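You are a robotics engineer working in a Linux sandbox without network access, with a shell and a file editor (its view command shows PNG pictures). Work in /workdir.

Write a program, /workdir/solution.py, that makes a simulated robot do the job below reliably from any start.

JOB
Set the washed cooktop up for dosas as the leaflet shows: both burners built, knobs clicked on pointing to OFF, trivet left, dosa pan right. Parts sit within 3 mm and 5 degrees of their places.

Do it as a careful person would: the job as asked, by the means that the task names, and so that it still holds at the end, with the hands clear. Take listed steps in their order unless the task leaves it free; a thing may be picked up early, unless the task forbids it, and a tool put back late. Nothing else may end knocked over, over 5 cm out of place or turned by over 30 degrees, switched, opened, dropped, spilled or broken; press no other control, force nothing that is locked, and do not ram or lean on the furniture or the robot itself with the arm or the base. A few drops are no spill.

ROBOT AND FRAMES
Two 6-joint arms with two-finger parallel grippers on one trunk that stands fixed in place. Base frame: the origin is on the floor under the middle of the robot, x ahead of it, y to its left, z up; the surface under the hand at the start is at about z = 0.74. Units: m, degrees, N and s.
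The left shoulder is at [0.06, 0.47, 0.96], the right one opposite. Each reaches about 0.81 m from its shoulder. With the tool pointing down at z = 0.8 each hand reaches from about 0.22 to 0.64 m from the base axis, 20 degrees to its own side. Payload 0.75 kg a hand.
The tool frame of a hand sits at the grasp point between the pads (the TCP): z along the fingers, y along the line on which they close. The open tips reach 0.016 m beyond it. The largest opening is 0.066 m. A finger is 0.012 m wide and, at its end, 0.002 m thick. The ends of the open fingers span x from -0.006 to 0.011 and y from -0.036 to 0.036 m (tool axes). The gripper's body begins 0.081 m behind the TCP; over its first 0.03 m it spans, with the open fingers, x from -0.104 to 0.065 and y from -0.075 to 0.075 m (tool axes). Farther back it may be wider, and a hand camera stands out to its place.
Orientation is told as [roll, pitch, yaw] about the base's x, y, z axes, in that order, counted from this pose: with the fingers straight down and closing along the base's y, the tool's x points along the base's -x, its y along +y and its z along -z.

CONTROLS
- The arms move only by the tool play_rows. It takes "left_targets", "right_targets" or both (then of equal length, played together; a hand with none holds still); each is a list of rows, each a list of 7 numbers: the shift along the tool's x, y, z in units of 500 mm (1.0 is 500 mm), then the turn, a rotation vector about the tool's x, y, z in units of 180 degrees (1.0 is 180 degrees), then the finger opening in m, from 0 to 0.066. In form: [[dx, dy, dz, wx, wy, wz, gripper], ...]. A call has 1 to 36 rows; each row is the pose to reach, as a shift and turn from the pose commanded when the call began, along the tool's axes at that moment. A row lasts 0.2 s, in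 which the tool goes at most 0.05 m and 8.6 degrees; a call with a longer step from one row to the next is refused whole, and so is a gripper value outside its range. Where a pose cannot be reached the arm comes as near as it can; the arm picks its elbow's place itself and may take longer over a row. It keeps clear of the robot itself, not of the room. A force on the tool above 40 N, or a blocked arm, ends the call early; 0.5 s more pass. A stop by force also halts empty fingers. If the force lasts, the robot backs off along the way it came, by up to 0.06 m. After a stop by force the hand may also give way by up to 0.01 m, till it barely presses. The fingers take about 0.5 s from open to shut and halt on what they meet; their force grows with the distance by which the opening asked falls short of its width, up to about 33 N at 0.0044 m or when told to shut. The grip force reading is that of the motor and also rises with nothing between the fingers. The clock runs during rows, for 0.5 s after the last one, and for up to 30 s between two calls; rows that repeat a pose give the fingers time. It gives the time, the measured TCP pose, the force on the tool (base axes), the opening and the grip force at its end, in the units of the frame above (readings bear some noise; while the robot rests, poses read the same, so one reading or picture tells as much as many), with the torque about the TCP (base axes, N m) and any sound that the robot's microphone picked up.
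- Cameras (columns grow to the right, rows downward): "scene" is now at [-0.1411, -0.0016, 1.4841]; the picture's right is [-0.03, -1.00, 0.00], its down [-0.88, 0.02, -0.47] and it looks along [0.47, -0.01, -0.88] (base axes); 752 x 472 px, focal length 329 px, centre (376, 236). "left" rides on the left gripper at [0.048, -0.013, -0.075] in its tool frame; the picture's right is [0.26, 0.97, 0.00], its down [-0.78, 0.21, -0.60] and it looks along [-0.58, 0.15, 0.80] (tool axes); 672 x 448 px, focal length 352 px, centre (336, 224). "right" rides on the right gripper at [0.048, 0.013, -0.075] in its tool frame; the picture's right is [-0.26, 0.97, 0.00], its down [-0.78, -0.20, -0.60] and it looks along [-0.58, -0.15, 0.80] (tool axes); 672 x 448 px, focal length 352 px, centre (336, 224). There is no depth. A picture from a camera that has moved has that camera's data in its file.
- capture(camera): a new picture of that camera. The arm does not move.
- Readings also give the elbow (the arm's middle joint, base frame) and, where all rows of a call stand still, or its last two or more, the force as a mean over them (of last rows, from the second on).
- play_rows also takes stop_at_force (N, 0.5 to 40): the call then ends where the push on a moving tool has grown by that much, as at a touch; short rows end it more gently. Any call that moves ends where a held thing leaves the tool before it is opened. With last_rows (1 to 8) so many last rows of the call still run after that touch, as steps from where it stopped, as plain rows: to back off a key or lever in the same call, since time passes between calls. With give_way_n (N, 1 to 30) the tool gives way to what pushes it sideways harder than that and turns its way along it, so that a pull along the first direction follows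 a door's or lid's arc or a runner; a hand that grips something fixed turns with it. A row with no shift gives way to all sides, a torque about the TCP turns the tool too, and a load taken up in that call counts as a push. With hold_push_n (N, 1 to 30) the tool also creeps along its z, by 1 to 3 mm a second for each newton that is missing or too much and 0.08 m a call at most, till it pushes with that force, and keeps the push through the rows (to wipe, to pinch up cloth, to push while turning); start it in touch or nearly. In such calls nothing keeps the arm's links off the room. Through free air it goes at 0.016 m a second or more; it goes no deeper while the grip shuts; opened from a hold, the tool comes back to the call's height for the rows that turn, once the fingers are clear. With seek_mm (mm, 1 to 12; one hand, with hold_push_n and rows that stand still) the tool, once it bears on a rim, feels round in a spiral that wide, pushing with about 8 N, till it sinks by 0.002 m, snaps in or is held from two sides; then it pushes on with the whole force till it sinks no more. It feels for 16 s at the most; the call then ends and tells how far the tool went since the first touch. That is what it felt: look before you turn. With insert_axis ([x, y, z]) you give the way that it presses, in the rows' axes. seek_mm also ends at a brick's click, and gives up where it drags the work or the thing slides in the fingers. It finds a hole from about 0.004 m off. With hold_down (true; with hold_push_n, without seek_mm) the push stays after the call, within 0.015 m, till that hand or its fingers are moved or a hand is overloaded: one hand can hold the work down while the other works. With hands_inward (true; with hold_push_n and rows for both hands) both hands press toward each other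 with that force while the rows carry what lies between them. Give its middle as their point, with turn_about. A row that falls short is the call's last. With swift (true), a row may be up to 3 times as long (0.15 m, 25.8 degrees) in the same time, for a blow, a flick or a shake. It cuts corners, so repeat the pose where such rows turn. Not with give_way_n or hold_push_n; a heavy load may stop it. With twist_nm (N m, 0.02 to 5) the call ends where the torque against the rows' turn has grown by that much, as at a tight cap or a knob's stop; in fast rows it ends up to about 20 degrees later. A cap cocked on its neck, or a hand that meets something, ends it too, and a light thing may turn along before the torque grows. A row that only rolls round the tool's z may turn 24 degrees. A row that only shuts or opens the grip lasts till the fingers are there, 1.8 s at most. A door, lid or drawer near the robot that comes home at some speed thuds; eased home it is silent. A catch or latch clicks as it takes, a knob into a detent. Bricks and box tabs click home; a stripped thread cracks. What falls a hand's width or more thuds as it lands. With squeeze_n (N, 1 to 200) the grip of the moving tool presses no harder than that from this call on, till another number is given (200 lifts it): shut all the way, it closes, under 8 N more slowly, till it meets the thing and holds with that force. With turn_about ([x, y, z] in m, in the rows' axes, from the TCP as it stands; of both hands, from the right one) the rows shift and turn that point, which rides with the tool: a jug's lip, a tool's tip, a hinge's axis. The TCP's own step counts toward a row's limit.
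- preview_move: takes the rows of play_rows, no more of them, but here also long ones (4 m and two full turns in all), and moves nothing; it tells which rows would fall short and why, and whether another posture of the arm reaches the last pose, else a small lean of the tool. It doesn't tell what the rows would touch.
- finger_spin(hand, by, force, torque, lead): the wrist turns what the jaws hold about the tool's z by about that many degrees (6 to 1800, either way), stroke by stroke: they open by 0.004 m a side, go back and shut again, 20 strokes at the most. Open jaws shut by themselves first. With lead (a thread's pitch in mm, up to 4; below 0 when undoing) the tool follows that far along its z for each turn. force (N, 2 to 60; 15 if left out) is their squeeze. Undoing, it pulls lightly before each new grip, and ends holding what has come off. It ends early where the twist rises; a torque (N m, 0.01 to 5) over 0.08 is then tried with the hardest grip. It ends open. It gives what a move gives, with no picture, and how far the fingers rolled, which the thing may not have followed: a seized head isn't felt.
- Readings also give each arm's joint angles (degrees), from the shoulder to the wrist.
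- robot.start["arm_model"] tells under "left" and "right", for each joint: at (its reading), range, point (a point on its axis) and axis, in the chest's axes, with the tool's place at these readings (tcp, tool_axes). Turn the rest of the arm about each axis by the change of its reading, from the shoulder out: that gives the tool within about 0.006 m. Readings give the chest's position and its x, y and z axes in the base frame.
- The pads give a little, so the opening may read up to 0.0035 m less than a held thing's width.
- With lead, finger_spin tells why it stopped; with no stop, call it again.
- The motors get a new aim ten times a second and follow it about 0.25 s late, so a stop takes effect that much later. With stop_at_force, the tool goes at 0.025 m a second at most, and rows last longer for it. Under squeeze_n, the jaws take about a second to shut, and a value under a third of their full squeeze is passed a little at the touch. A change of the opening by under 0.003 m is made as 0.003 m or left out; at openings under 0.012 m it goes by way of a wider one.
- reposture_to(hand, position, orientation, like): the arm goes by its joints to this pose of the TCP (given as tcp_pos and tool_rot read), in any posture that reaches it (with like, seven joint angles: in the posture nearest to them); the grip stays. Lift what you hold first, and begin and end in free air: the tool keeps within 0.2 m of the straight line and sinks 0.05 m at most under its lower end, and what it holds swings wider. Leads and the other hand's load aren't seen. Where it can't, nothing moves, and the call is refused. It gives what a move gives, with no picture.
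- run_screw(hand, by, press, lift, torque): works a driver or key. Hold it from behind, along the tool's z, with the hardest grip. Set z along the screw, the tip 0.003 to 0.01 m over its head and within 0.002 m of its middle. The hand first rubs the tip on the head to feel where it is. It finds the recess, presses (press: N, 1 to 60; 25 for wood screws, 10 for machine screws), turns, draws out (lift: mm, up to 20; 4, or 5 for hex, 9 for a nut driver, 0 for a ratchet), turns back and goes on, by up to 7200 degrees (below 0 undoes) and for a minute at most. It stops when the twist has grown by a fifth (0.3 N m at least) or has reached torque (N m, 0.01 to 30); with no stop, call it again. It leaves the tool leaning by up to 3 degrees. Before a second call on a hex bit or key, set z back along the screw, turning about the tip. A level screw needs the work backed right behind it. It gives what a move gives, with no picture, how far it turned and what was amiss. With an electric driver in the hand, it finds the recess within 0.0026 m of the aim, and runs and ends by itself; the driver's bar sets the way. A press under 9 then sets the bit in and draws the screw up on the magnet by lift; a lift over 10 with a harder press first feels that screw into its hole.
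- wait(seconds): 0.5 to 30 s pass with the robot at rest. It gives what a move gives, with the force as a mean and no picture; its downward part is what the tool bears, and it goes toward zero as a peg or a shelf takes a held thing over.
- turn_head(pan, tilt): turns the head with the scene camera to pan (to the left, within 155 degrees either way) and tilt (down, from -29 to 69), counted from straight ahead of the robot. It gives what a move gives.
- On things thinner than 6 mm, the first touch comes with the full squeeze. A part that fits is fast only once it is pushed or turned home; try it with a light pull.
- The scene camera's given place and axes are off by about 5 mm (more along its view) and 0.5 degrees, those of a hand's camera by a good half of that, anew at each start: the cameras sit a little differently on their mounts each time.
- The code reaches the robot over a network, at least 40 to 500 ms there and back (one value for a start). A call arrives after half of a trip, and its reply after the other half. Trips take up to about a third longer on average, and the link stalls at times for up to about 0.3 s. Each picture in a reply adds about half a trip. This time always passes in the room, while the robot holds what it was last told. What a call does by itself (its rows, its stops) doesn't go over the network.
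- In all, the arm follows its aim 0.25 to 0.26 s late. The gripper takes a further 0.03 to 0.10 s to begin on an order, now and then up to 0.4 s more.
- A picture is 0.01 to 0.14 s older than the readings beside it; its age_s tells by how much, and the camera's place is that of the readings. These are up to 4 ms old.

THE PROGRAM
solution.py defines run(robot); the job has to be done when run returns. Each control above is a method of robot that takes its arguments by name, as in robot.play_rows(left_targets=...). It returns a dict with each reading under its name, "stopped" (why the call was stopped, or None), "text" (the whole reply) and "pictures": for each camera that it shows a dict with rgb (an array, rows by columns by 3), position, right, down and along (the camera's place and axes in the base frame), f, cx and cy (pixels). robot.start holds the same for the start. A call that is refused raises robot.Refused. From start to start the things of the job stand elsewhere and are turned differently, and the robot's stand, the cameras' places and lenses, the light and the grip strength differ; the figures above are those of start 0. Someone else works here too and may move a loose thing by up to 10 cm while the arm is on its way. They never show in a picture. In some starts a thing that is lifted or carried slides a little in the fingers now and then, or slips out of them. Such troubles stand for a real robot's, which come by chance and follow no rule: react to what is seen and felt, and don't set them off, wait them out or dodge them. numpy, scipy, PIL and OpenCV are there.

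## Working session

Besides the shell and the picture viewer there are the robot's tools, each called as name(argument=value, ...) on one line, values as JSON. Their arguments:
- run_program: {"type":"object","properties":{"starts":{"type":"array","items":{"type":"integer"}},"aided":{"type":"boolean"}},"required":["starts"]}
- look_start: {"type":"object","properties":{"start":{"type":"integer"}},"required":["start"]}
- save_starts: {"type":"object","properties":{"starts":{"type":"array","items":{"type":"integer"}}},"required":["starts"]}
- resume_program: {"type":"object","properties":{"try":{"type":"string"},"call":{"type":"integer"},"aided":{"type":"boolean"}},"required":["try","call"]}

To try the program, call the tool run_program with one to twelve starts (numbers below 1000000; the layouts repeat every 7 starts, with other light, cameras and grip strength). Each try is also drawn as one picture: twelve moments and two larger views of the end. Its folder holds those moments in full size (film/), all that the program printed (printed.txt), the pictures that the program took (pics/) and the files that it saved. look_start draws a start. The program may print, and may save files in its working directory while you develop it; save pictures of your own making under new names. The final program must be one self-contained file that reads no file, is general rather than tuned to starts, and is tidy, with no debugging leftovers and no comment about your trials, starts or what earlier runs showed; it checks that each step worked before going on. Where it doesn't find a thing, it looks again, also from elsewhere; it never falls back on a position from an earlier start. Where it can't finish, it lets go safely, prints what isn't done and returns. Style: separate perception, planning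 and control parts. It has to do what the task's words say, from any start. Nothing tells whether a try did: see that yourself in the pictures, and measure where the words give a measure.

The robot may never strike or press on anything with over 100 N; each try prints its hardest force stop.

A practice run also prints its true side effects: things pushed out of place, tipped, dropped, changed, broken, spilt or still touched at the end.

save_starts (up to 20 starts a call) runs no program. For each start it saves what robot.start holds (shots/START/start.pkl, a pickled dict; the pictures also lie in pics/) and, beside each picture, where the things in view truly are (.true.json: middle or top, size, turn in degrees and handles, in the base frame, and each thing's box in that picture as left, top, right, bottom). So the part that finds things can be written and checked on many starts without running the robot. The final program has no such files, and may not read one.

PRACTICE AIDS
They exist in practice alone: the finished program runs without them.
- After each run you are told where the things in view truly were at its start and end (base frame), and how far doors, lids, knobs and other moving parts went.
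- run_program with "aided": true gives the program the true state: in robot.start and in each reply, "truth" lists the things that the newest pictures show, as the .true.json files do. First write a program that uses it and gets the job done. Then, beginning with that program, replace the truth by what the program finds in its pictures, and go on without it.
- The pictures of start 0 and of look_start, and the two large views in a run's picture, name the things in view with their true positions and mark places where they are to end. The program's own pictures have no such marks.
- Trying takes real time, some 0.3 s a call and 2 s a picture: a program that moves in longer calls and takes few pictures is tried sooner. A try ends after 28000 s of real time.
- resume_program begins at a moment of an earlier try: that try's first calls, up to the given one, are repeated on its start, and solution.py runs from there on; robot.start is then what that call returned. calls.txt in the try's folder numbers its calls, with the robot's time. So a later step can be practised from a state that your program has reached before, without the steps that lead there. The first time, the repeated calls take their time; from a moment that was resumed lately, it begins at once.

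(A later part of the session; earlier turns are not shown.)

```bash
cd /workdir; ls; ls dev; wc -l dev/*.py
```

```text
dev
pics
runs
shots
solution.py
start0
tmp
__pycache__
data.py
devlog.py
lib.py
mont.py
p0_geometry.py
p1_edges.py
p2_gripper.py
p3_kinematics.py
p4_shapes.py
p5_world.py
p6_search.py
p7_paths.py
p9_arm.py
pa_looks.py
viz.py
   31 dev/data.py
   26 dev/devlog.py
   96 dev/lib.py
   14 dev/mont.py
  109 dev/p0_geometry.py
  354 dev/p1_edges.py
   59 dev/p2_gripper.py
   66 dev/p3_kinematics.py
  184 dev/p4_shapes.py
  192 dev/p5_world.py
   74 dev/p6_search.py
  156 dev/p7_paths.py
  149 dev/p9_arm.py
   73 dev/pa_looks.py
   38 dev/viz.py
 1621 total
```

```bash
cd /workdir/dev; cat p0_geometry.py p1_edges.py
```

```text
import copy
import math
from dataclasses import dataclass, replace
from functools import cached_property

import cv2
import numpy as np
from scipy.linalg import block_diag
from scipy.spatial.transform import Rotation
from devlog import log, log_fit, log_call, log_save, U6  #dev

# ======================================================================================
# Geometry: poses are 4 x 4 matrices, lengths are in m, named angles in degrees.
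# ======================================================================================

MM = 0.001
DEG = np.pi / 180
UP = np.array([0.0, 0.0, 1.0])
FINGERS_DOWN = np.diag([-1.0, 1.0, -1.0])


def turn(vector):
    return cv2.Rodrigues(np.asarray(vector, float))[0]


def turn_vector(matrix):
    return Rotation.from_matrix(matrix).as_rotvec()


def rot_x(angle):
    cos, sin = math.cos(angle * DEG), math.sin(angle * DEG)
    return np.array([[1, 0, 0], [0, cos, -sin], [0, sin, cos]])


def rot_y(angle):
    cos, sin = math.cos(angle * DEG), math.sin(angle * DEG)
    return np.array([[cos, 0, sin], [0, 1, 0], [-sin, 0, cos]])


def rot_z(angle):
    cos, sin = math.cos(angle * DEG), math.sin(angle * DEG)
    return np.array([[cos, -sin, 0], [sin, cos, 0], [0, 0, 1]])


def pose(position=(0, 0, 0), rotation=None):
    matrix = np.eye(4)
    matrix[:3, 3] = position
    if rotation is not None:
        matrix[:3, :3] = rotation
    return matrix


def flat_pose(x, y, z, yaw=0.0):
    return pose((x, y, z), rot_z(yaw))


def inverse(matrix):
    return pose(-matrix[:3, :3].T @ matrix[:3, 3], matrix[:3, :3].T)


def apply(matrix, points):
    return np.asarray(points) @ matrix[:3, :3].T + matrix[:3, 3]


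def shifted(matrix, shift):
    return pose(matrix[:3, 3] + shift, matrix[:3, :3])


def nudge(delta):
    """The pose of a small shift delta[:3] and turn delta[3:]."""
    return pose(delta[:3], turn(delta[3:]))


def difference(first, second):
    """The nudge that leads from the first pose to the second, in the first one's axes."""
    step = inverse(first) @ second
    return np.r_[step[:3, 3], turn_vector(step[:3, :3])]


def yaw_of(matrix):
    return np.arctan2(matrix[1, 0] - matrix[0, 1], matrix[0, 0] + matrix[1, 1]) / DEG


def lean_of(matrix):
    return np.arccos(np.clip(matrix[2, 2], -1, 1)) / DEG


def wrap(angle, period=360.0):
    return (angle + period / 2) % period - period / 2


def norm(vector):
    return float(np.linalg.norm(vector))


def unit(vectors):
    return vectors / np.maximum(np.linalg.norm(vectors, axis=-1, keepdims=True), 1e-12)


def spread(shift_mm, turn_deg):
    """Covariance of a nudge from its standard deviations (one or three values each)."""
    return np.diag(np.r_[np.broadcast_to(shift_mm, 3) * MM, np.broadcast_to(turn_deg, 3) * DEG] ** 2)


def carry_spread(covariance, frame):
    """The covariance of a nudge of `frame`, as a nudge of the frame in which `frame` is given."""
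    axes = frame[:3, :3]
    adjoint = np.block([[axes, np.cross(frame[:3, 3], axes.T).T], [np.zeros((3, 3)), axes]])
    return adjoint @ covariance @ adjoint.T
from p0_geometry import *  #dev

# ======================================================================================
# Perception 1: fitting the outline of a known shape to the edges in a picture.
# ======================================================================================

GREY, YELLOW = 0, 1
DIRECTIONS = 16


@dataclass
class Outline:
    """Edge points of a shape. `sign` is +1 where the picture is brighter on the `out` side,
    -1 where it is darker there and 0 where it may be either."""
    points: np.ndarray
    tangent: np.ndarray
    out: np.ndarray
    sign: np.ndarray
    channel: np.ndarray
    weight: np.ndarray

    @staticmethod
    def of(points, tangent, out, sign, channel=GREY, weight=1.0):
        count = len(points)
        return Outline(points, np.broadcast_to(tangent, (count, 3)), np.broadcast_to(out, (count, 3)),
                       np.full(count, sign), np.full(count, channel), np.full(count, weight))

    @staticmethod
    def join(outlines):
        return Outline(*(np.concatenate(column) for column in zip(*(vars(o).values() for o in outlines))))

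    def __getitem__(self, keep):
        return Outline(*(column[keep] for column in vars(self).values()))

    def __len__(self):
        return len(self.points)

    def moved(self, frame):
        axes = frame[:3, :3].T
        return Outline(apply(frame, self.points), self.tangent @ axes, self.out @ axes,
                       self.sign, self.channel, self.weight)


class Picture:
    """A camera picture; `blocked` marks the pixels that the robot itself covers."""

    def __init__(self, data):
        self.focal = float(data["f"])
        self.centre = np.array([data["cx"] - 0.5, data["cy"] - 0.5])
        left, _, right = np.linalg.svd(np.array([data["right"], data["down"], data["along"]], float).T)
        self.camera = pose(data["position"], left @ right)
        self.prepare(data["rgb"])

    def with_pixels(self, rgb):
        other = copy.copy(self)
        other.prepare(rgb)
        return other

    def prepare(self, rgb):
        self.rgb = np.uint8(rgb)
        self.height, self.width = self.rgb.shape[:2]
        self.blocked = np.zeros((self.height, self.width), np.uint8)
        colour = self.rgb.astype(np.float32)
        grey = cv2.GaussianBlur(colour @ np.float32([0.33, 0.45, 0.22]), (0, 0), 0.7)
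        self.white = float(np.percentile(grey[::4, ::4], 90))
        smooth = cv2.GaussianBlur(colour, (0, 0), 0.9)
        yellow = 200 * (smooth[..., 0] - smooth[..., 2]) / (smooth[..., 0] + smooth[..., 2] + 40)
        self.channels = [grey * np.float32(200 / self.white), yellow]
        self.scales = [cv2.GaussianBlur(self.channels[GREY], (0, 0), 2) * 0.035 + 1.2, np.full_like(yellow, 5.0)]
        self._maps = {}

    def project(self, points):
        """Pixels of points that are given in the camera's frame."""
        return self.centre + self.focal * points[..., :2] / np.maximum(points[..., 2:], 1e-3)

    def rays(self, pixels):
        plane = (np.asarray(pixels, float) - self.centre) / self.focal
        return np.concatenate([plane, np.ones_like(plane[..., :1])], -1)

    def sample(self, image, pixels):
        flat = np.float32(pixels).reshape(len(pixels), -1, 2)
        values = cv2.remap(image, flat[..., 0], flat[..., 1], cv2.INTER_LINEAR, borderMode=cv2.BORDER_REPLICATE)
        return values.reshape(pixels.shape[:-1])

    def shows(self, pixels, mask=None, border=3):
        column, row = np.moveaxis(np.rint(np.clip(pixels, -1, 9999)).astype(np.int32), -1, 0)
        inside = (column >= border) & (column < self.width - border) & (row >= border) & (row < self.height - border)
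        mask = self.blocked if mask is None else mask
        return inside & (mask[np.clip(row, 0, self.height - 1), np.clip(column, 0, self.width - 1)] == 0)

    def edge_maps(self, channel, radius):
        """For each direction, how well an edge that faces that way shows within `radius` pixels;
        the second half of the stack is for edges of either sign."""
        if (channel, 0) not in self._maps:
            image = cv2.GaussianBlur(self.channels[channel], (0, 0), 0.7)
            across, down = (cv2.Sobel(image, cv2.CV_32F, *axis, scale=1 / 8) for axis in ((1, 0), (0, 1)))
            size = np.hypot(across, down) + 1e-6
            strength = size ** 2 / (size ** 2 + self.scales[channel] ** 2)
            maps = []
            for angle in np.arange(DIRECTIONS) * 2 * np.pi / DIRECTIONS:
                facing = (across * np.float32(np.cos(angle)) + down * np.float32(np.sin(angle))) / size
                maps.append(np.uint8(255 * strength * np.clip((facing - 0.82) / 0.14, 0, 1)))
            half = DIRECTIONS // 2
            self._maps[channel, 0] = maps + [np.maximum(maps[i], maps[i + half]) for i in range(half)]
        if (channel, radius) not in self._maps:
            kernel = cv2.getStructuringElement(cv2.MORPH_ELLIPSE, (2 * radius + 1,) * 2)
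            self._maps[channel, radius] = np.array([cv2.dilate(m, kernel) for m in self._maps[channel, 0]])
        return self._maps[channel, radius]


@dataclass
class Fit:
    """A shape's pose in the camera's frame, with the share of its outline that was found there."""
    pose: np.ndarray
    covariance: np.ndarray
    support: float = 0.0
    length: float = 0.0
    surprise: float = 0.0

    @property
    def merit(self):
        return self.support - 0.004 * self.surprise ** 2


class Trace:
    """An outline as it falls on the picture: pixels, normals, and their change with a nudge."""

    def __init__(self, picture, outline, placed, mask=None, whole=False, most=np.inf, step=2.5):
        points = apply(placed, outline.points)
        pixels = picture.project(points)
        keep = np.flatnonzero((points[:, 2] > 0.02) & (whole | picture.shows(pixels, mask)))
        keep = keep[np.linspace(0, len(keep) - 1, min(len(keep), most)).astype(int)]
        outline, points, pixels = outline[keep], points[keep], pixels[keep]
        depth = points[:, 2]
        slope = np.zeros((len(points), 2, 3))
        slope[:, 0, 0] = slope[:, 1, 1] = 1
        slope[:, :, 2] = -points[:, :2] / depth[:, None]
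        slope = (slope * (picture.focal / depth)[:, None, None]) @ placed[:3, :3]
        along = np.einsum("nij,nj->ni", slope, outline.tangent)
        normal = unit(np.c_[along[:, 1], -along[:, 0]])
        normal *= np.where(np.einsum("ni,nij,nj->n", normal, slope, outline.out) < 0, -1, 1)[:, None]
        self.outline, self.points, self.pixels, self.normal = outline, points, pixels, normal
        self.weight = outline.weight * np.minimum(np.linalg.norm(along, axis=1) / step, 1.0)
        self.motion = np.concatenate([slope, np.cross(outline.points[:, None], slope)], axis=2)
        self.across = np.einsum("ni,nij->nj", normal, self.motion)


def nearest_edges(picture, trace, reach):
    """For each point: the offset along its normal to the likeliest edge, and how clear that edge is."""
    offsets = np.arange(-np.ceil(reach) - 2, np.ceil(reach) + 2.1, 0.5)
    along = trace.normal[:, ::-1] * [1, -1]
    pixels = (trace.pixels[:, None, None] + offsets[None, :, None, None] * trace.normal[:, None, None]
              + np.array([-1.2, 0, 1.2])[None, None, :, None] * along[:, None, None])
    slope = np.zeros((len(pixels), len(offsets) - 2))
    for channel in np.unique(trace.outline.channel):
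        these = trace.outline.channel == channel
        profile = picture.sample(picture.channels[channel], pixels[these]).mean(2)
        scale = picture.sample(picture.scales[channel], trace.pixels[these][:, None])
        slope[these] = (profile[:, 2:] - profile[:, :-2]) / scale
    sign = trace.outline.sign[:, None]
    slope = np.where(sign == 0, np.abs(slope), np.maximum(slope * sign, 0))
    slope = cv2.GaussianBlur(slope, (5, 1), 0.9)
    before, middle, after = slope[:, :-2], slope[:, 1:-1], slope[:, 2:]
    place = offsets[2:-2] + 0.25 * (after - before) / np.maximum(2 * middle - before - after, 1e-6)
    clear = np.where((middle >= before) & (middle > after), middle ** 2 / (middle ** 2 + 1), 0)
    best = np.argmax(clear * middle ** 0.25 * np.exp(-(place / reach) ** 2), axis=1)
    rows = np.arange(len(best))
    return np.clip(place[rows, best], -2 * reach, 2 * reach), clear[rows, best]


def refine(picture, shape, start, expected, covariance, mask=None, reaches=(6, 4, 3, 2, 1.5, 1.5)):
    """Pulls the shape's outline from `start` onto the picture's edges, held by what was expected."""
    placed, stiffness = start, np.linalg.inv(covariance)
    slack = max(1.2, shape.roughness * picture.focal / norm(start[:3, 3]))
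    for reach in np.maximum(reaches, 1.25 * slack):
        trace = Trace(picture, shape.outline(inverse(placed)[:3, 3]), placed, mask)
        if len(trace.pixels) < 8:
            return Fit(expected, covariance)
        offset, clear = nearest_edges(picture, trace, reach)
        gone, step = difference(expected, placed), np.zeros(6)
        for _ in range(4):
            miss = offset - trace.across @ step
            weight = trace.weight * clear / (1 + (miss / (0.4 * reach)) ** 2) ** 2 / (0.5 * reach) ** 2
            information = (trace.across.T * weight) @ trace.across + stiffness
            step = np.linalg.solve(information, (trace.across.T * weight) @ offset - stiffness @ gone)
        placed = placed @ nudge(step)
    found = np.minimum(1.6 * clear, 1) * np.exp(-(miss / slack) ** 2)
    gone = difference(expected, placed)
    length = float(trace.weight.sum())
    return Fit(placed, np.linalg.inv(information), float(found @ trace.weight) / (length + 5), length,
               float(np.sqrt(gone @ stiffness @ gone)))


def edge_strength(picture, trace, pixels, radius):
    """How well each of the trace's points lies on an edge, for each set of pixels in `pixels`."""
    sign = trace.outline.sign
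    facing = trace.normal * np.where(sign < 0, -1, 1)[:, None]
    layer = np.rint(np.arctan2(facing[:, 1], facing[:, 0]) * DIRECTIONS / (2 * np.pi)).astype(int) % DIRECTIONS
    layer = np.where(sign == 0, DIRECTIONS + layer % (DIRECTIONS // 2), layer)
    column = np.clip(np.rint(pixels[..., 0]).astype(np.int32), 0, picture.width - 1)
    row = np.clip(np.rint(pixels[..., 1]).astype(np.int32), 0, picture.height - 1)
    strength = np.zeros(row.shape, np.float32)
    for channel in np.unique(trace.outline.channel):
        these = trace.outline.channel == channel
        strength[:, these] = picture.edge_maps(channel, radius)[layer[these], row[:, these], column[:, these]]
    return strength / 255


def guesses(picture, shape, expected, covariance, mask, count):
    """The poses within the expected spread at which the outline matches best, on a coarse grid."""
    trace = Trace(picture, shape.outline(inverse(expected)[:3, 3]), expected, mask, most=160)
    if len(trace.pixels) < 8:
        return [], 0
    root = np.linalg.cholesky(covariance)
    share = np.sqrt(trace.weight / trace.weight.sum())[:, None]
    _, sizes, axes = np.linalg.svd(share * trace.across @ root, full_matrices=False)
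    for radius in (2, 3, 4, 6, 8, 11):
        halves = np.floor(2.6 * sizes / radius + 0.4).astype(int)
        if np.prod(2.0 * halves + 1) < 16000:
            break
    grid = np.stack(np.meshgrid(*(np.arange(-h, h + 1) * radius / max(s, 1e-9) for h, s in zip(halves, sizes))), -1)
    grid = grid.reshape(-1, 6)
    grid = grid[np.linalg.norm(grid, axis=1) < 3.3]
    deltas = grid @ axes @ root.T
    pixels = np.float32(trace.pixels) + (np.float32(deltas) @ np.float32(trace.motion).reshape(-1, 6).T
                                         ).reshape(len(grid), -1, 2)
    score = edge_strength(picture, trace, pixels, radius) @ trace.weight / trace.weight.sum() - 0.006 * (grid ** 2).sum(1)
    best = []
    for _ in range(count):
        index = np.argmax(score)
        if np.isfinite(score[index]):
            best.append(expected @ nudge(deltas[index]))
        score[np.linalg.norm((grid - grid[index]) * sizes, axis=1) < 1.8 * radius] = -np.inf
    return best, radius


def locate(picture, shape, expected, covariance, mask=None, count=4):
    """Finds the shape near its expected pose (camera frame); `covariance` is in the shape's axes."""
    starts, radius = guesses(picture, shape, expected, covariance, mask, count)
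    reaches = [r for r in (14, 10, 7, 5, 3.5) if r <= 1.8 * radius] + [2.5, 2, 1.5, 1.5]
    fits = [refine(picture, shape, start, expected, covariance, mask, reaches) for start in starts]
    return max(fits, key=lambda fit: fit.merit, default=Fit(expected, covariance))


def circle(radius, height, sign, channel=GREY, weight=1.0, step=1.2 * MM, centre=(0, 0), arc=(0, 360)):
    count = int(np.clip(radius * (arc[1] - arc[0]) * DEG / step, 12, 300))
    angle = (arc[0] + (np.arange(count) + 0.5) * (arc[1] - arc[0]) / count) * DEG
    out = np.c_[np.cos(angle), np.sin(angle), 0 * angle]
    tangent = np.cross(UP, out) * radius * (arc[1] - arc[0]) * DEG / count
    return Outline.of(out * radius + [*centre, height], tangent, out, sign, channel, weight)


def segment(first, last, out, sign, channel=GREY, weight=1.0, step=1.2 * MM, trim=0.6 * MM):
    first, last = np.asarray(first, float), np.asarray(last, float)
    length, along = norm(last - first) - 2 * trim, unit(last - first)
    count = max(1, int(round(length / step)))
    points = first + (trim + (np.arange(count)[:, None] + 0.5) * length / count) * along
    return Outline.of(points, along * length / count, out, sign, channel, weight)


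def chain(corners, sign, **options):
    """The sides between level corners that run counter-clockwise round a thing."""
    corners = np.asarray(corners, float)
    return Outline.join([segment(a, b, np.cross(b - a, UP), sign, **options) for a, b in zip(corners, corners[1:])])


def rectangle(x0, x1, y0, y1, height, sign, **options):
    return chain([(x, y, height) for x, y in ((x0, y0), (x1, y0), (x1, y1), (x0, y1), (x0, y0))], sign, **options)


def flanks(lower, upper, eye, sign, channel=GREY, weight=1.0, centre=(0, 0)):
    """The two silhouette lines of an upright cone between two (radius, height) pairs."""
    slope = (lower[0] - upper[0]) / (upper[1] - lower[1])
    towards = eye[:2] - centre
    cosine = (lower[0] + slope * (lower[1] - eye[2])) / max(norm(towards), 1e-6)
    lines = []
    for side in (-1, 1) if abs(cosine) < 0.98 else ():
        angle = np.arctan2(towards[1], towards[0]) + side * np.arccos(cosine)
        out = np.array([np.cos(angle), np.sin(angle), 0])
        ends = [out * radius + [*centre, height] for radius, height in (lower, upper)]
        lines.append(segment(*ends, out + slope * UP, sign, channel, weight, step=MM))
    return lines


def prism(corners, low, high, eye, sign, **options):
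    """The silhouette of a counter-clockwise polygon that is drawn out along z."""
    corners = np.asarray(corners, float)
    following = np.roll(corners, -1, 0)
    outs = unit(np.cross(np.c_[following - corners, np.zeros(len(corners))], UP))
    facing = ((eye[:2] - corners) * outs[:, :2]).sum(1) > 0
    lines = []
    for index, (first, last, out) in enumerate(zip(corners, following, outs)):
        for height, cap in ((low, -1), (high, 1)):
            if facing[index] != (cap * (eye[2] - height) > 0) and norm(last - first) > 1.5 * MM:
                lines.append(segment((*first, height), (*last, height), out + cap * UP, sign, **options))
        if facing[index] != facing[index - 1] and high - low > 4 * MM:
            lines.append(segment((*first, low), (*first, high), out + outs[index - 1], sign, **options))
    return lines


def silhouette(core, half_width, half_height, eye, side):
    """The outer (side 1) or inner (side -1) silhouette of a level bar of oval section round a core line."""
    out = unit(core.out)
    normal = unit(np.cross(core.tangent, eye - core.points))
    normal *= side * np.where((normal * out).sum(1, keepdims=True) < 0, -1, 1)
    sideways, upward = half_width * (normal * out).sum(1, keepdims=True), half_height * normal[:, 2:]
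    offset = (half_width * sideways * out + half_height * upward * UP) / np.hypot(sideways, upward)
    return replace(core, points=core.points + offset, out=normal)


def tinted(outline, sign, weight=1.0):
    """The same edges as they show in yellowness, which tells a grey thing from its shadow."""
    return Outline.of(outline.points, outline.tangent, outline.out, sign, YELLOW, weight)


class Lathe:
    """A body of revolution, from its counter-clockwise (radius, height) profile in mm."""
    CELL = 0.25

    def __init__(self, profile, rims, step=1.2 * MM):
        self.profile = np.array(profile, float) * MM
        self.rims, self.step = rims, step
        cells = np.int32(np.rint(np.array(profile) / self.CELL))
        inside = np.zeros(cells.max(0)[::-1] + 2, np.uint8)
        cv2.fillPoly(inside, [cells], 1)
        self.inside = cv2.erode(inside, np.ones((3, 3), np.uint8))
        self.inside[0] = 0
        self.steps = np.geomspace(1.2 * MM, 2.2 * self.profile.max(), 26)

    def pierced(self, points, directions):
        samples = (points[:, None] + self.steps[:, None] * unit(directions)[:, None]) / (self.CELL * MM)
        row = np.clip(np.rint(samples[..., 2]), 0, self.inside.shape[0] - 1).astype(int)
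        column = np.minimum(np.rint(np.hypot(samples[..., 0], samples[..., 1])), self.inside.shape[1] - 1).astype(int)
        return self.inside[row, column].any(1)

    def outline(self, eye, sign, channel=GREY, inner_weight=0.5):
        """Silhouettes take the given sign and channel; edges within the body may have either sign."""
        sides = np.roll(self.profile, -1, 0) - self.profile
        normals = unit(sides[:, ::-1] * [1, -1])
        lines = []
        for index in self.rims:
            rim = circle(*self.profile[index], sign, channel, step=self.step)
            radial, upward = normals[index] + normals[index - 1]
            rim.out = rim.out * radial + UP * upward
            lines.append(rim)
        for corner, side in zip(self.profile, sides):
            if side[1] > 3 * MM:
                lines += flanks(corner, corner + side, eye, sign, channel)
        edges = Outline.join(lines)
        edges = edges[~self.pierced(edges.points, eye - edges.points)]
        inner = self.pierced(edges.points, edges.points - eye)
        edges.sign[inner], edges.channel[inner] = 0, GREY
        edges.weight[inner] *= inner_weight
        return edges
```

```bash
cd /workdir/dev; cat p2_gripper.py p3_kinematics.py p4_shapes.py
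```

```text
from p1_edges import *  #dev

SIDES = {"left": 1, "right": -1}
MOUNT_SPREAD = spread((2.0, 2.0, 4.5), 0.3)


def nominal_mount(side):
    """The hand camera's pose in the tool frame, as built."""
    axes = Rotation.from_euler("ZYZ", [165.167 * side, 36.6, -90], degrees=True).as_matrix()
    return pose((0.0484, -0.0127 * side, -0.0744), axes)


def paint_hull(mask, picture, points):
    """Marks the convex hull of points that are given in the camera's frame."""
    near = 0.01
    ahead, behind = points[points[:, 2] >= near], points[points[:, 2] < near]
    if len(ahead) == 0:
        return
    share = (ahead[:, None, 2:] - near) / (ahead[:, None, 2:] - behind[None, :, 2:])
    cuts = ahead[:, None] + share * (behind[None] - ahead[:, None])
    pixels = np.clip(picture.project(np.vstack([ahead, cuts.reshape(-1, 3)])), -3e4, 3e4)
    cv2.fillConvexPoly(mask, cv2.convexHull(np.int32(np.rint(pixels))), 1)


def widened(mask, radius):
    return cv2.dilate(mask, cv2.getStructuringElement(cv2.MORPH_ELLIPSE, (2 * radius + 1,) * 2))


class Fingers:
    """Both fingers in the tool frame. Their points are (x, outward from the pad, z) in mm."""
    roughness = 0.0
    TIP = ((9.0, -0.25, 16), (-0.6, -0.25, 16))
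    FRONT = ((-0.6, -0.25, 16), (-21.05, 5.5, -40))
    RIDGE = ((8.97, 2.54, 16), (16.4, 18.5, -20.8))
    BLADE = TIP + (RIDGE[0], (20.3, 26.8, -40), (21, 4, -40), (-30, 8, -64), (-25, 27, -50))
    KNUCKLE = tuple((x, y, z) for y in (4, 25) for x, z in
                    ((21, -40), (27, -43.5), (30, -50), (28, -57), (21, -62), (8, -72), (-25, -66)))

    def __init__(self, gap):
        self.gap = gap

    def points(self, corners, side):
        return (np.array(corners) * MM + [0, self.gap / 2, 0]) * [1, side, 1]

    def outline(self, eye):
        lines = []
        for side in (-1, 1):
            lines.append(segment(*self.points(self.RIDGE, side), (0.5, side, 0.5), 1))
            if side * eye[1] < self.gap / 2 - 4 * MM:
                lines.append(segment(*self.points(self.TIP, side), UP, 1, weight=3.0, step=0.6 * MM))
                lines.append(segment(*self.points(self.FRONT, side), (-1, 0, 0), 1))
        return Outline.join(lines)

    def cover(self, picture, placed):
        mask = np.zeros_like(picture.blocked)
        for side in (-1, 1):
            for corners in (self.BLADE, self.KNUCKLE):
                paint_hull(mask, picture, apply(placed, self.points(corners, side)))
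        return mask
from p2_gripper import *  #dev

# ======================================================================================
# The arms' kinematics. Joints, in degrees: waist, shoulder, elbow, forearm roll, wrist, tool roll.
# ======================================================================================

UPPER_ARM, ELBOW_BEND = math.hypot(0.3, 0.06), math.degrees(math.atan2(0.06, 0.3))
FOREARM, HAND = 0.3, 0.1997
JOINT_RANGE = np.array([(-170, 170), (-100, 68), (8, 172), (-120, 120), (12, 122), (-168, 168)], float)
TOOL_IN_WRIST = np.array([[0.0, 0.0, 1.0], [0.0, 1.0, 0.0], [-1.0, 0.0, 0.0]])


class Linkage:
    """One arm's ideal chain from the shoulder to the TCP."""

    def __init__(self, side, shoulder):
        self.side, self.shoulder = side, np.asarray(shoulder, float)

    def tool(self, joints):
        waist, shoulder, elbow, roll, wrist, spin = joints
        heading = rot_z(-self.side * waist)
        forearm = heading @ rot_y(shoulder + elbow - 90)
        hand = forearm @ rot_x(-self.side * roll) @ rot_y(wrist) @ rot_x(-self.side * spin)
        upper = heading @ rot_y(shoulder + ELBOW_BEND)
        position = self.shoulder + UPPER_ARM * upper[:, 2] + FOREARM * forearm[:, 0] + HAND * hand[:, 0]
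        return pose(position, hand @ TOOL_IN_WRIST)

    def joints(self, tool):
        """The joints for a tool pose, or None beyond the arm's reach."""
        x, y, z = tool[:3, 3] - HAND * tool[:3, 2] - self.shoulder
        reach = math.sqrt(x * x + y * y + z * z)
        if not 0.05 < reach < UPPER_ARM + FOREARM:
            return None
        heading, rise = math.atan2(y, x) / DEG, math.asin(z / reach) / DEG
        lift = math.acos((UPPER_ARM ** 2 + reach ** 2 - FOREARM ** 2) / (2 * UPPER_ARM * reach)) / DEG
        pitch = math.acos((FOREARM ** 2 + reach ** 2 - UPPER_ARM ** 2) / (2 * FOREARM * reach)) / DEG - rise
        shoulder = 90 - rise - lift - ELBOW_BEND
        hand = (rot_z(heading) @ rot_y(pitch)).T @ tool[:3, :3] @ TOOL_IN_WRIST.T
        roll, spin = math.atan2(hand[1, 0], -hand[2, 0]) / DEG, math.atan2(hand[0, 1], hand[0, 2]) / DEG
        wrist = math.acos(max(-1.0, min(1.0, hand[0, 0]))) / DEG
        return np.array([-self.side * heading, shoulder, pitch + 90 - shoulder,
                         -self.side * roll, wrist, -self.side * spin])

    def jacobian(self, joints):
        """The TCP's shift for each degree of each joint."""
        here = self.tool(joints)[:3, 3]
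        return np.array([(self.tool(joints + 0.01 * step)[:3, 3] - here) / 0.01 for step in np.eye(6)]).T


def joint_margin(joints):
    """Degrees between the joints and the nearest end of their working ranges."""
    if joints is None:
        return -np.inf
    return float(min((joints - JOINT_RANGE[:, 0]).min(), (JOINT_RANGE[:, 1] - joints).min()))


def gravity_sag(joints):
    """How far the arm's own weight turns each soft joint from its aim."""
    pitch = (joints[1] + joints[2] - 90) * DEG
    upper, fore, hand = math.sin((joints[1] + ELBOW_BEND) * DEG), math.cos(pitch), math.cos(pitch + joints[4] * DEG)
    return np.array([0, 0.96 * upper + 0.59 * fore + 0.15 * hand, 0.57 * fore + 0.12 * hand, 0, 0.07, 0])


def joint_friction(joints):
    """How far each joint trails its aim through friction."""
    return np.array([0.24, 0.25 + 0.44 * abs(gravity_sag(joints)[1]), 0.47, 0.17, 0.13, 0.32])
from p3_kinematics import *  #dev

# ======================================================================================
# Perception 2: the things of the job. Each has its origin in the middle of its foot.
# `hulls` are convex pieces that cover it; `period` is the turn after which it looks the same.
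# ======================================================================================


def rim_points(radius, height, count=16, centre=(0, 0), arc=(0, 360)):
    angle = np.linspace(*arc, count) * DEG
    return np.c_[centre[0] + radius * np.cos(angle), centre[1] + radius * np.sin(angle), np.full(count, height)]


def drum(*rims):
    """A convex hull round (radius, height) pairs in mm."""
    return np.vstack([rim_points(radius * MM, height * MM, 21) for radius, height in rims])


def hoop(*rims):
    """Convex pieces of a ring whose section has these (radius, height) corners in mm."""
    return [np.vstack([rim_points(radius * MM, height * MM, 3, arc=(angle, angle + 20)) for radius, height in rims])
            for angle in range(0, 360, 20)]


def block(xs, ys, zs):
    return np.array([(x, y, z) for x in xs for y in ys for z in zs], float)


PLATFORM = block((-0.3, 0.185), (-0.62, 0.62), (0.835,))
ARM_BASES = [rim_points(0.11, 1.0, centre=(0.06, 0.47 * side)) for side in (-1, 1)]


class Cooktop:
    """Its origin lies on the top, halfway between the burners; x points to the back."""
    name, period, height, roughness = "cooktop", 360, 0.0, 0.0
    ABOVE_TABLE = 0.0948
    BURNER_Y, DIAL_X, WELL_RADIUS = 0.135, -0.1657, 0.0834
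    FRONT, BACK, HALF_WIDTH = -0.2047, 0.1258, 0.2698
    SOCKET_TOP, DIAL_TOP = -0.0428, 0.0019
    LABELS = ((0.037, 0.0), (0.0, 0.0459), (-0.012, -0.0449))
    hulls = [block((FRONT, BACK), (-HALF_WIDTH, HALF_WIDTH), (0,))]
    SURROUNDINGS = (block((0.18, 0.4), (-0.24, 0.24), (0.06,)), block((0.21, 0.4), (-0.24, 0.24), (0.32,)),
                    block((0.39, 0.6), (-1.2, 1.2), (0.6,)), block((0.073, 0.085), (0.27, 0.292), (-0.037,)))

    def __init__(self):
        lines = [rectangle(self.FRONT, self.BACK, -self.HALF_WIDTH, self.HALF_WIDTH, 0, 0, weight=0.25, step=3 * MM)]
        sockets = []
        for y in (-self.BURNER_Y, self.BURNER_Y):
            lines.append(circle(self.WELL_RADIUS, 0, 1, centre=(0, y), step=2 * MM))
            lines.append(circle(0.0265, self.DIAL_TOP, -1, centre=(self.DIAL_X, y), weight=0.5))
            for label_x, label_y in np.add(self.LABELS, (self.DIAL_X, y)):
                lines.append(rectangle(label_x - 0.0054, label_x + 0.0054, label_y - 0.0139, label_y + 0.0139,
                                       0.0002, 1))
            sockets += [circle(radius, self.SOCKET_TOP, sign, centre=(0, y), weight=0.5)
                        for radius, sign in ((0.024, -1), (0.0184, 1))]
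        self.top, self.sockets = Outline.join(lines), Outline.join(sockets)

    def outline(self, eye):
        points = self.sockets.points
        crossing = points + (eye - points) * -points[:, 2:] / (eye[2] - points[:, 2:])
        off_burner = np.hypot(crossing[:, 0], crossing[:, 1] - np.sign(points[:, 1]) * self.BURNER_Y)
        lines = [self.top, self.sockets[off_burner < self.WELL_RADIUS - 3 * MM]]
        for y in (-self.BURNER_Y, self.BURNER_Y):
            lines += flanks((0.0027, 0.003), (0.0027, 0.011), eye, -1, YELLOW, centre=(self.DIAL_X, y))
        return Outline.join(lines)


class Part:
    """A loose part. A search tries it at `scan_turns`; `least_support` of its outline has to show."""
    period, roughness, scan_turns, least_support = 0, 0.0, (0,), 0.45

    @cached_property
    def height(self):
        return max(hull[:, 2].max() for hull in self.hulls)

    @cached_property
    def skin(self):
        return np.unique(np.vstack(self.hulls).round(5), axis=0)

    @cached_property
    def radius(self):
        return np.hypot(*self.skin[:, :2].T).max()


class Cup(Part):
    name = "burner cup"
    BODY = Lathe([(0, 0), (15, 0), (15, 30.2), (28.7, 45.1), (28.7, 64.7), (10.9, 64.7), (10.9, 69.8), (9.5, 72.2),
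                  (0, 72.2)], rims=(1, 3, 4, 5, 6))
    BORE = circle(0.0078, 0.0722, 1)
    hulls = [drum((15, 0), (15, 30)), drum((15, 30), (29, 45), (29, 65)), drum((11, 65), (11, 72.5))]

    def outline(self, eye):
        return Outline.join([self.BODY.outline(eye, 1), self.BORE])


class Crown(Part):
    name = "burner crown"
    BODY = Lathe([(14, 0), (28.4, 0), (28.4, 8.2), (22.8, 15.8), (13.3, 15.8)], rims=range(5))
    hulls = [drum((29, 0), (29, 8.1), (23.2, 15.8))]

    def outline(self, eye):
        return self.BODY.outline(eye, -1, YELLOW)


class Knob(Part):
    """Its pointer shows along x."""
    name, period, scan_turns = "knob", 360, range(0, 360, 30)
    SKIRT = Lathe([(0, 0), (21.5, 0), (20, 13.8), (8, 18.8), (0, 18.8)], rims=(1, 2))
    FIN = np.array([(20, -3.1), (20, 3.1), (0, 5.7), (-19.4, 5.2), (-19.4, -5.2), (0, -5.7)]) * MM
    TOP = 0.0323
    POINTER = rectangle(0.0037, 0.019, -0.0016, 0.0016, TOP, -1, weight=1.5, trim=0.3 * MM)
    hulls = [drum((22.4, 0), (21, 15)), np.vstack([np.c_[FIN, np.full(6, 0.015)], np.c_[FIN, np.full(6, TOP)]])]

    def outline(self, eye):
        skirt = self.SKIRT.outline(eye, 1, inner_weight=0)
        crossing = skirt.points + (eye - skirt.points) * (0.022 - skirt.points[:, 2:]) / (eye[2] - skirt.points[:, 2:])
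        behind_fin = (np.abs(crossing[:, :2]) < (0.028, 0.011)).all(1)
        fin = Outline.join(prism(self.FIN, 0.015, self.TOP, eye, 1))
        clear = ~self.SKIRT.pierced(fin.points, fin.points - eye) & (fin.points[:, 2] > 0.017)
        return Outline.join([skirt[~behind_fin & (skirt.weight > 0)], fin[clear], self.POINTER])


class Tray(Part):
    name, roughness, least_support = "drip tray", 0.8 * MM, 0.3
    RIM, LIP = circle(0.0878, 0.0105, 0, step=1.5 * MM), circle(0.049, 0.0015, 1, step=1.5 * MM)
    hulls = hoop((46.5, 0), (46.5, 4), (89.5, 9), (86, 14))

    def outline(self, eye):
        edges = Outline.join([silhouette(self.RIM, 0.0017, 0.0017, eye, 1),
                              silhouette(self.LIP, 0.0024, 0.0024, eye, -1)])
        return Outline.join([edges, tinted(edges, 1, 0.5)])


class Support(Part):
    name, period = "pan support", 90
    RING = circle(0.096, 0.0026, 1, step=2 * MM)
    PRONG = np.array([(44, 27.5), (66, 22.5), (84, 11.7), (89, 8), (98, 8), (98, 27.5), (96, 30.8), (45.7, 30.8)]) * MM
    PRONG_FRAMES = [pose(rotation=rot_z(angle) @ rot_x(90)) for angle in (0, 90, 180, 270)]
    hulls = hoop((90.4, 0), (90.4, 7), (102, 7), (102, 0)) + [
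        apply(frame, [(r * MM, z * MM, side * MM) for r, z in ((44, 27), (44, 30.8), (98, 30.8), (98, 7), (89, 7))
                      for side in (-1, 1)]) for frame in PRONG_FRAMES]

    def outline(self, eye):
        lines = [silhouette(self.RING, 0.0056, 0.0038, eye, side) for side in (-1, 1)]
        for frame in self.PRONG_FRAMES:
            edges = Outline.join(prism(self.PRONG, -1.1 * MM, 1.1 * MM, apply(inverse(frame), eye), 1)).moved(frame)
            lines.append(edges[edges.points[:, 2] > 0.0125])
        return Outline.join(lines)


class Trivet(Part):
    """Its crossed prongs lie toward +y."""
    name, period, roughness, scan_turns, least_support = "trivet", 360, 1.0 * MM, range(0, 180, 9), 0.3
    OUTSIDE = Outline.join([chain(np.c_[side, (4.3, 4.3)] * MM, 1) for side in (
        ((48.4, -47), (48.4, 47)), ((52, 43), (-52, 43)), ((-48.4, 47), (-48.4, -47)), ((-52, -43), (52, -43)))])
    INSIDE = Outline.join([chain(np.c_[side, (4.3, 4.3)] * MM, 1) for side in (
        ((47, -21), (47, 6)), ((14, 42.4), (-15, 42.4)), ((-48.4, 8), (-48.4, -20)), ((-27, -42.7), (26, -42.7)))])
    PRONGS = Outline.join([chain(np.c_[corners, np.full(len(corners), 7)] * MM, 1, trim=0.3 * MM) for corners in (
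        ((-29.8, -31.1), (-19.7, -21.9), (-23.4, -16.2), (-38.2, -24.3)),
        ((38.4, -25.6), (22.4, -15.1), (15.5, -17.9), (28.5, -30.9)),
        ((-37.5, 10.5), (-34.2, 15.7), (-21, 22.3), (-17.9, 32.5)),
        ((16.9, 32.9), (19.7, 25.2), (18.2, 20.1), (20.8, 15.1), (26.1, 18.8), (34.4, 14), (38.9, 8.2)))])
    hulls = [block(xs, ys, (0, 9)) * MM for side in (-1, 1) for xs, ys in (
        ((39 * side, 57.5 * side), (-52, 0, 52)), ((-57.5, 0, 57.5), (34 * side, 52 * side)),
        ((17 * side, 40 * side), (15, 35)), ((17 * side, 40 * side), (-15, -35)))]

    def outline(self, eye):
        edges = Outline.join([silhouette(self.OUTSIDE, 0.0085, 0.0043, eye, 1),
                              silhouette(self.INSIDE, 0.0085, 0.0043, eye, -1), self.PRONGS])
        return Outline.join([edges, tinted(edges, 1)])


class Pan(Part):
    """Its ears lie along x."""
    name, period = "dosa pan", 180
    HALF_EAR = np.array([(121.3, -32.4, 21.5), (134.3, -26.9, 22.3), (149.3, -21.2, 23.1), (161.3, -15.3, 23.8),
                         (169.3, -10.2, 24.3), (173.8, -3.9, 24.6)]) * MM
    EAR = np.vstack([HALF_EAR, HALF_EAR[::-1] * [1, -1, 1]])
    EDGES = Outline.join([circle(0.1232, 0.0221, 1, step=2 * MM, arc=(18, 162)), chain(EAR, 1, trim=0)])
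    hulls = [drum((100, 0), (124, 20), (124, 24))] + [
        np.vstack([ear + 1.5 * MM * UP, ear - 3 * MM * UP]) for ear in (EAR, EAR * [-1, 1, 1])]

    def outline(self, eye):
        return Outline.join([self.EDGES, self.EDGES.moved(pose(rotation=rot_z(180)))])
```

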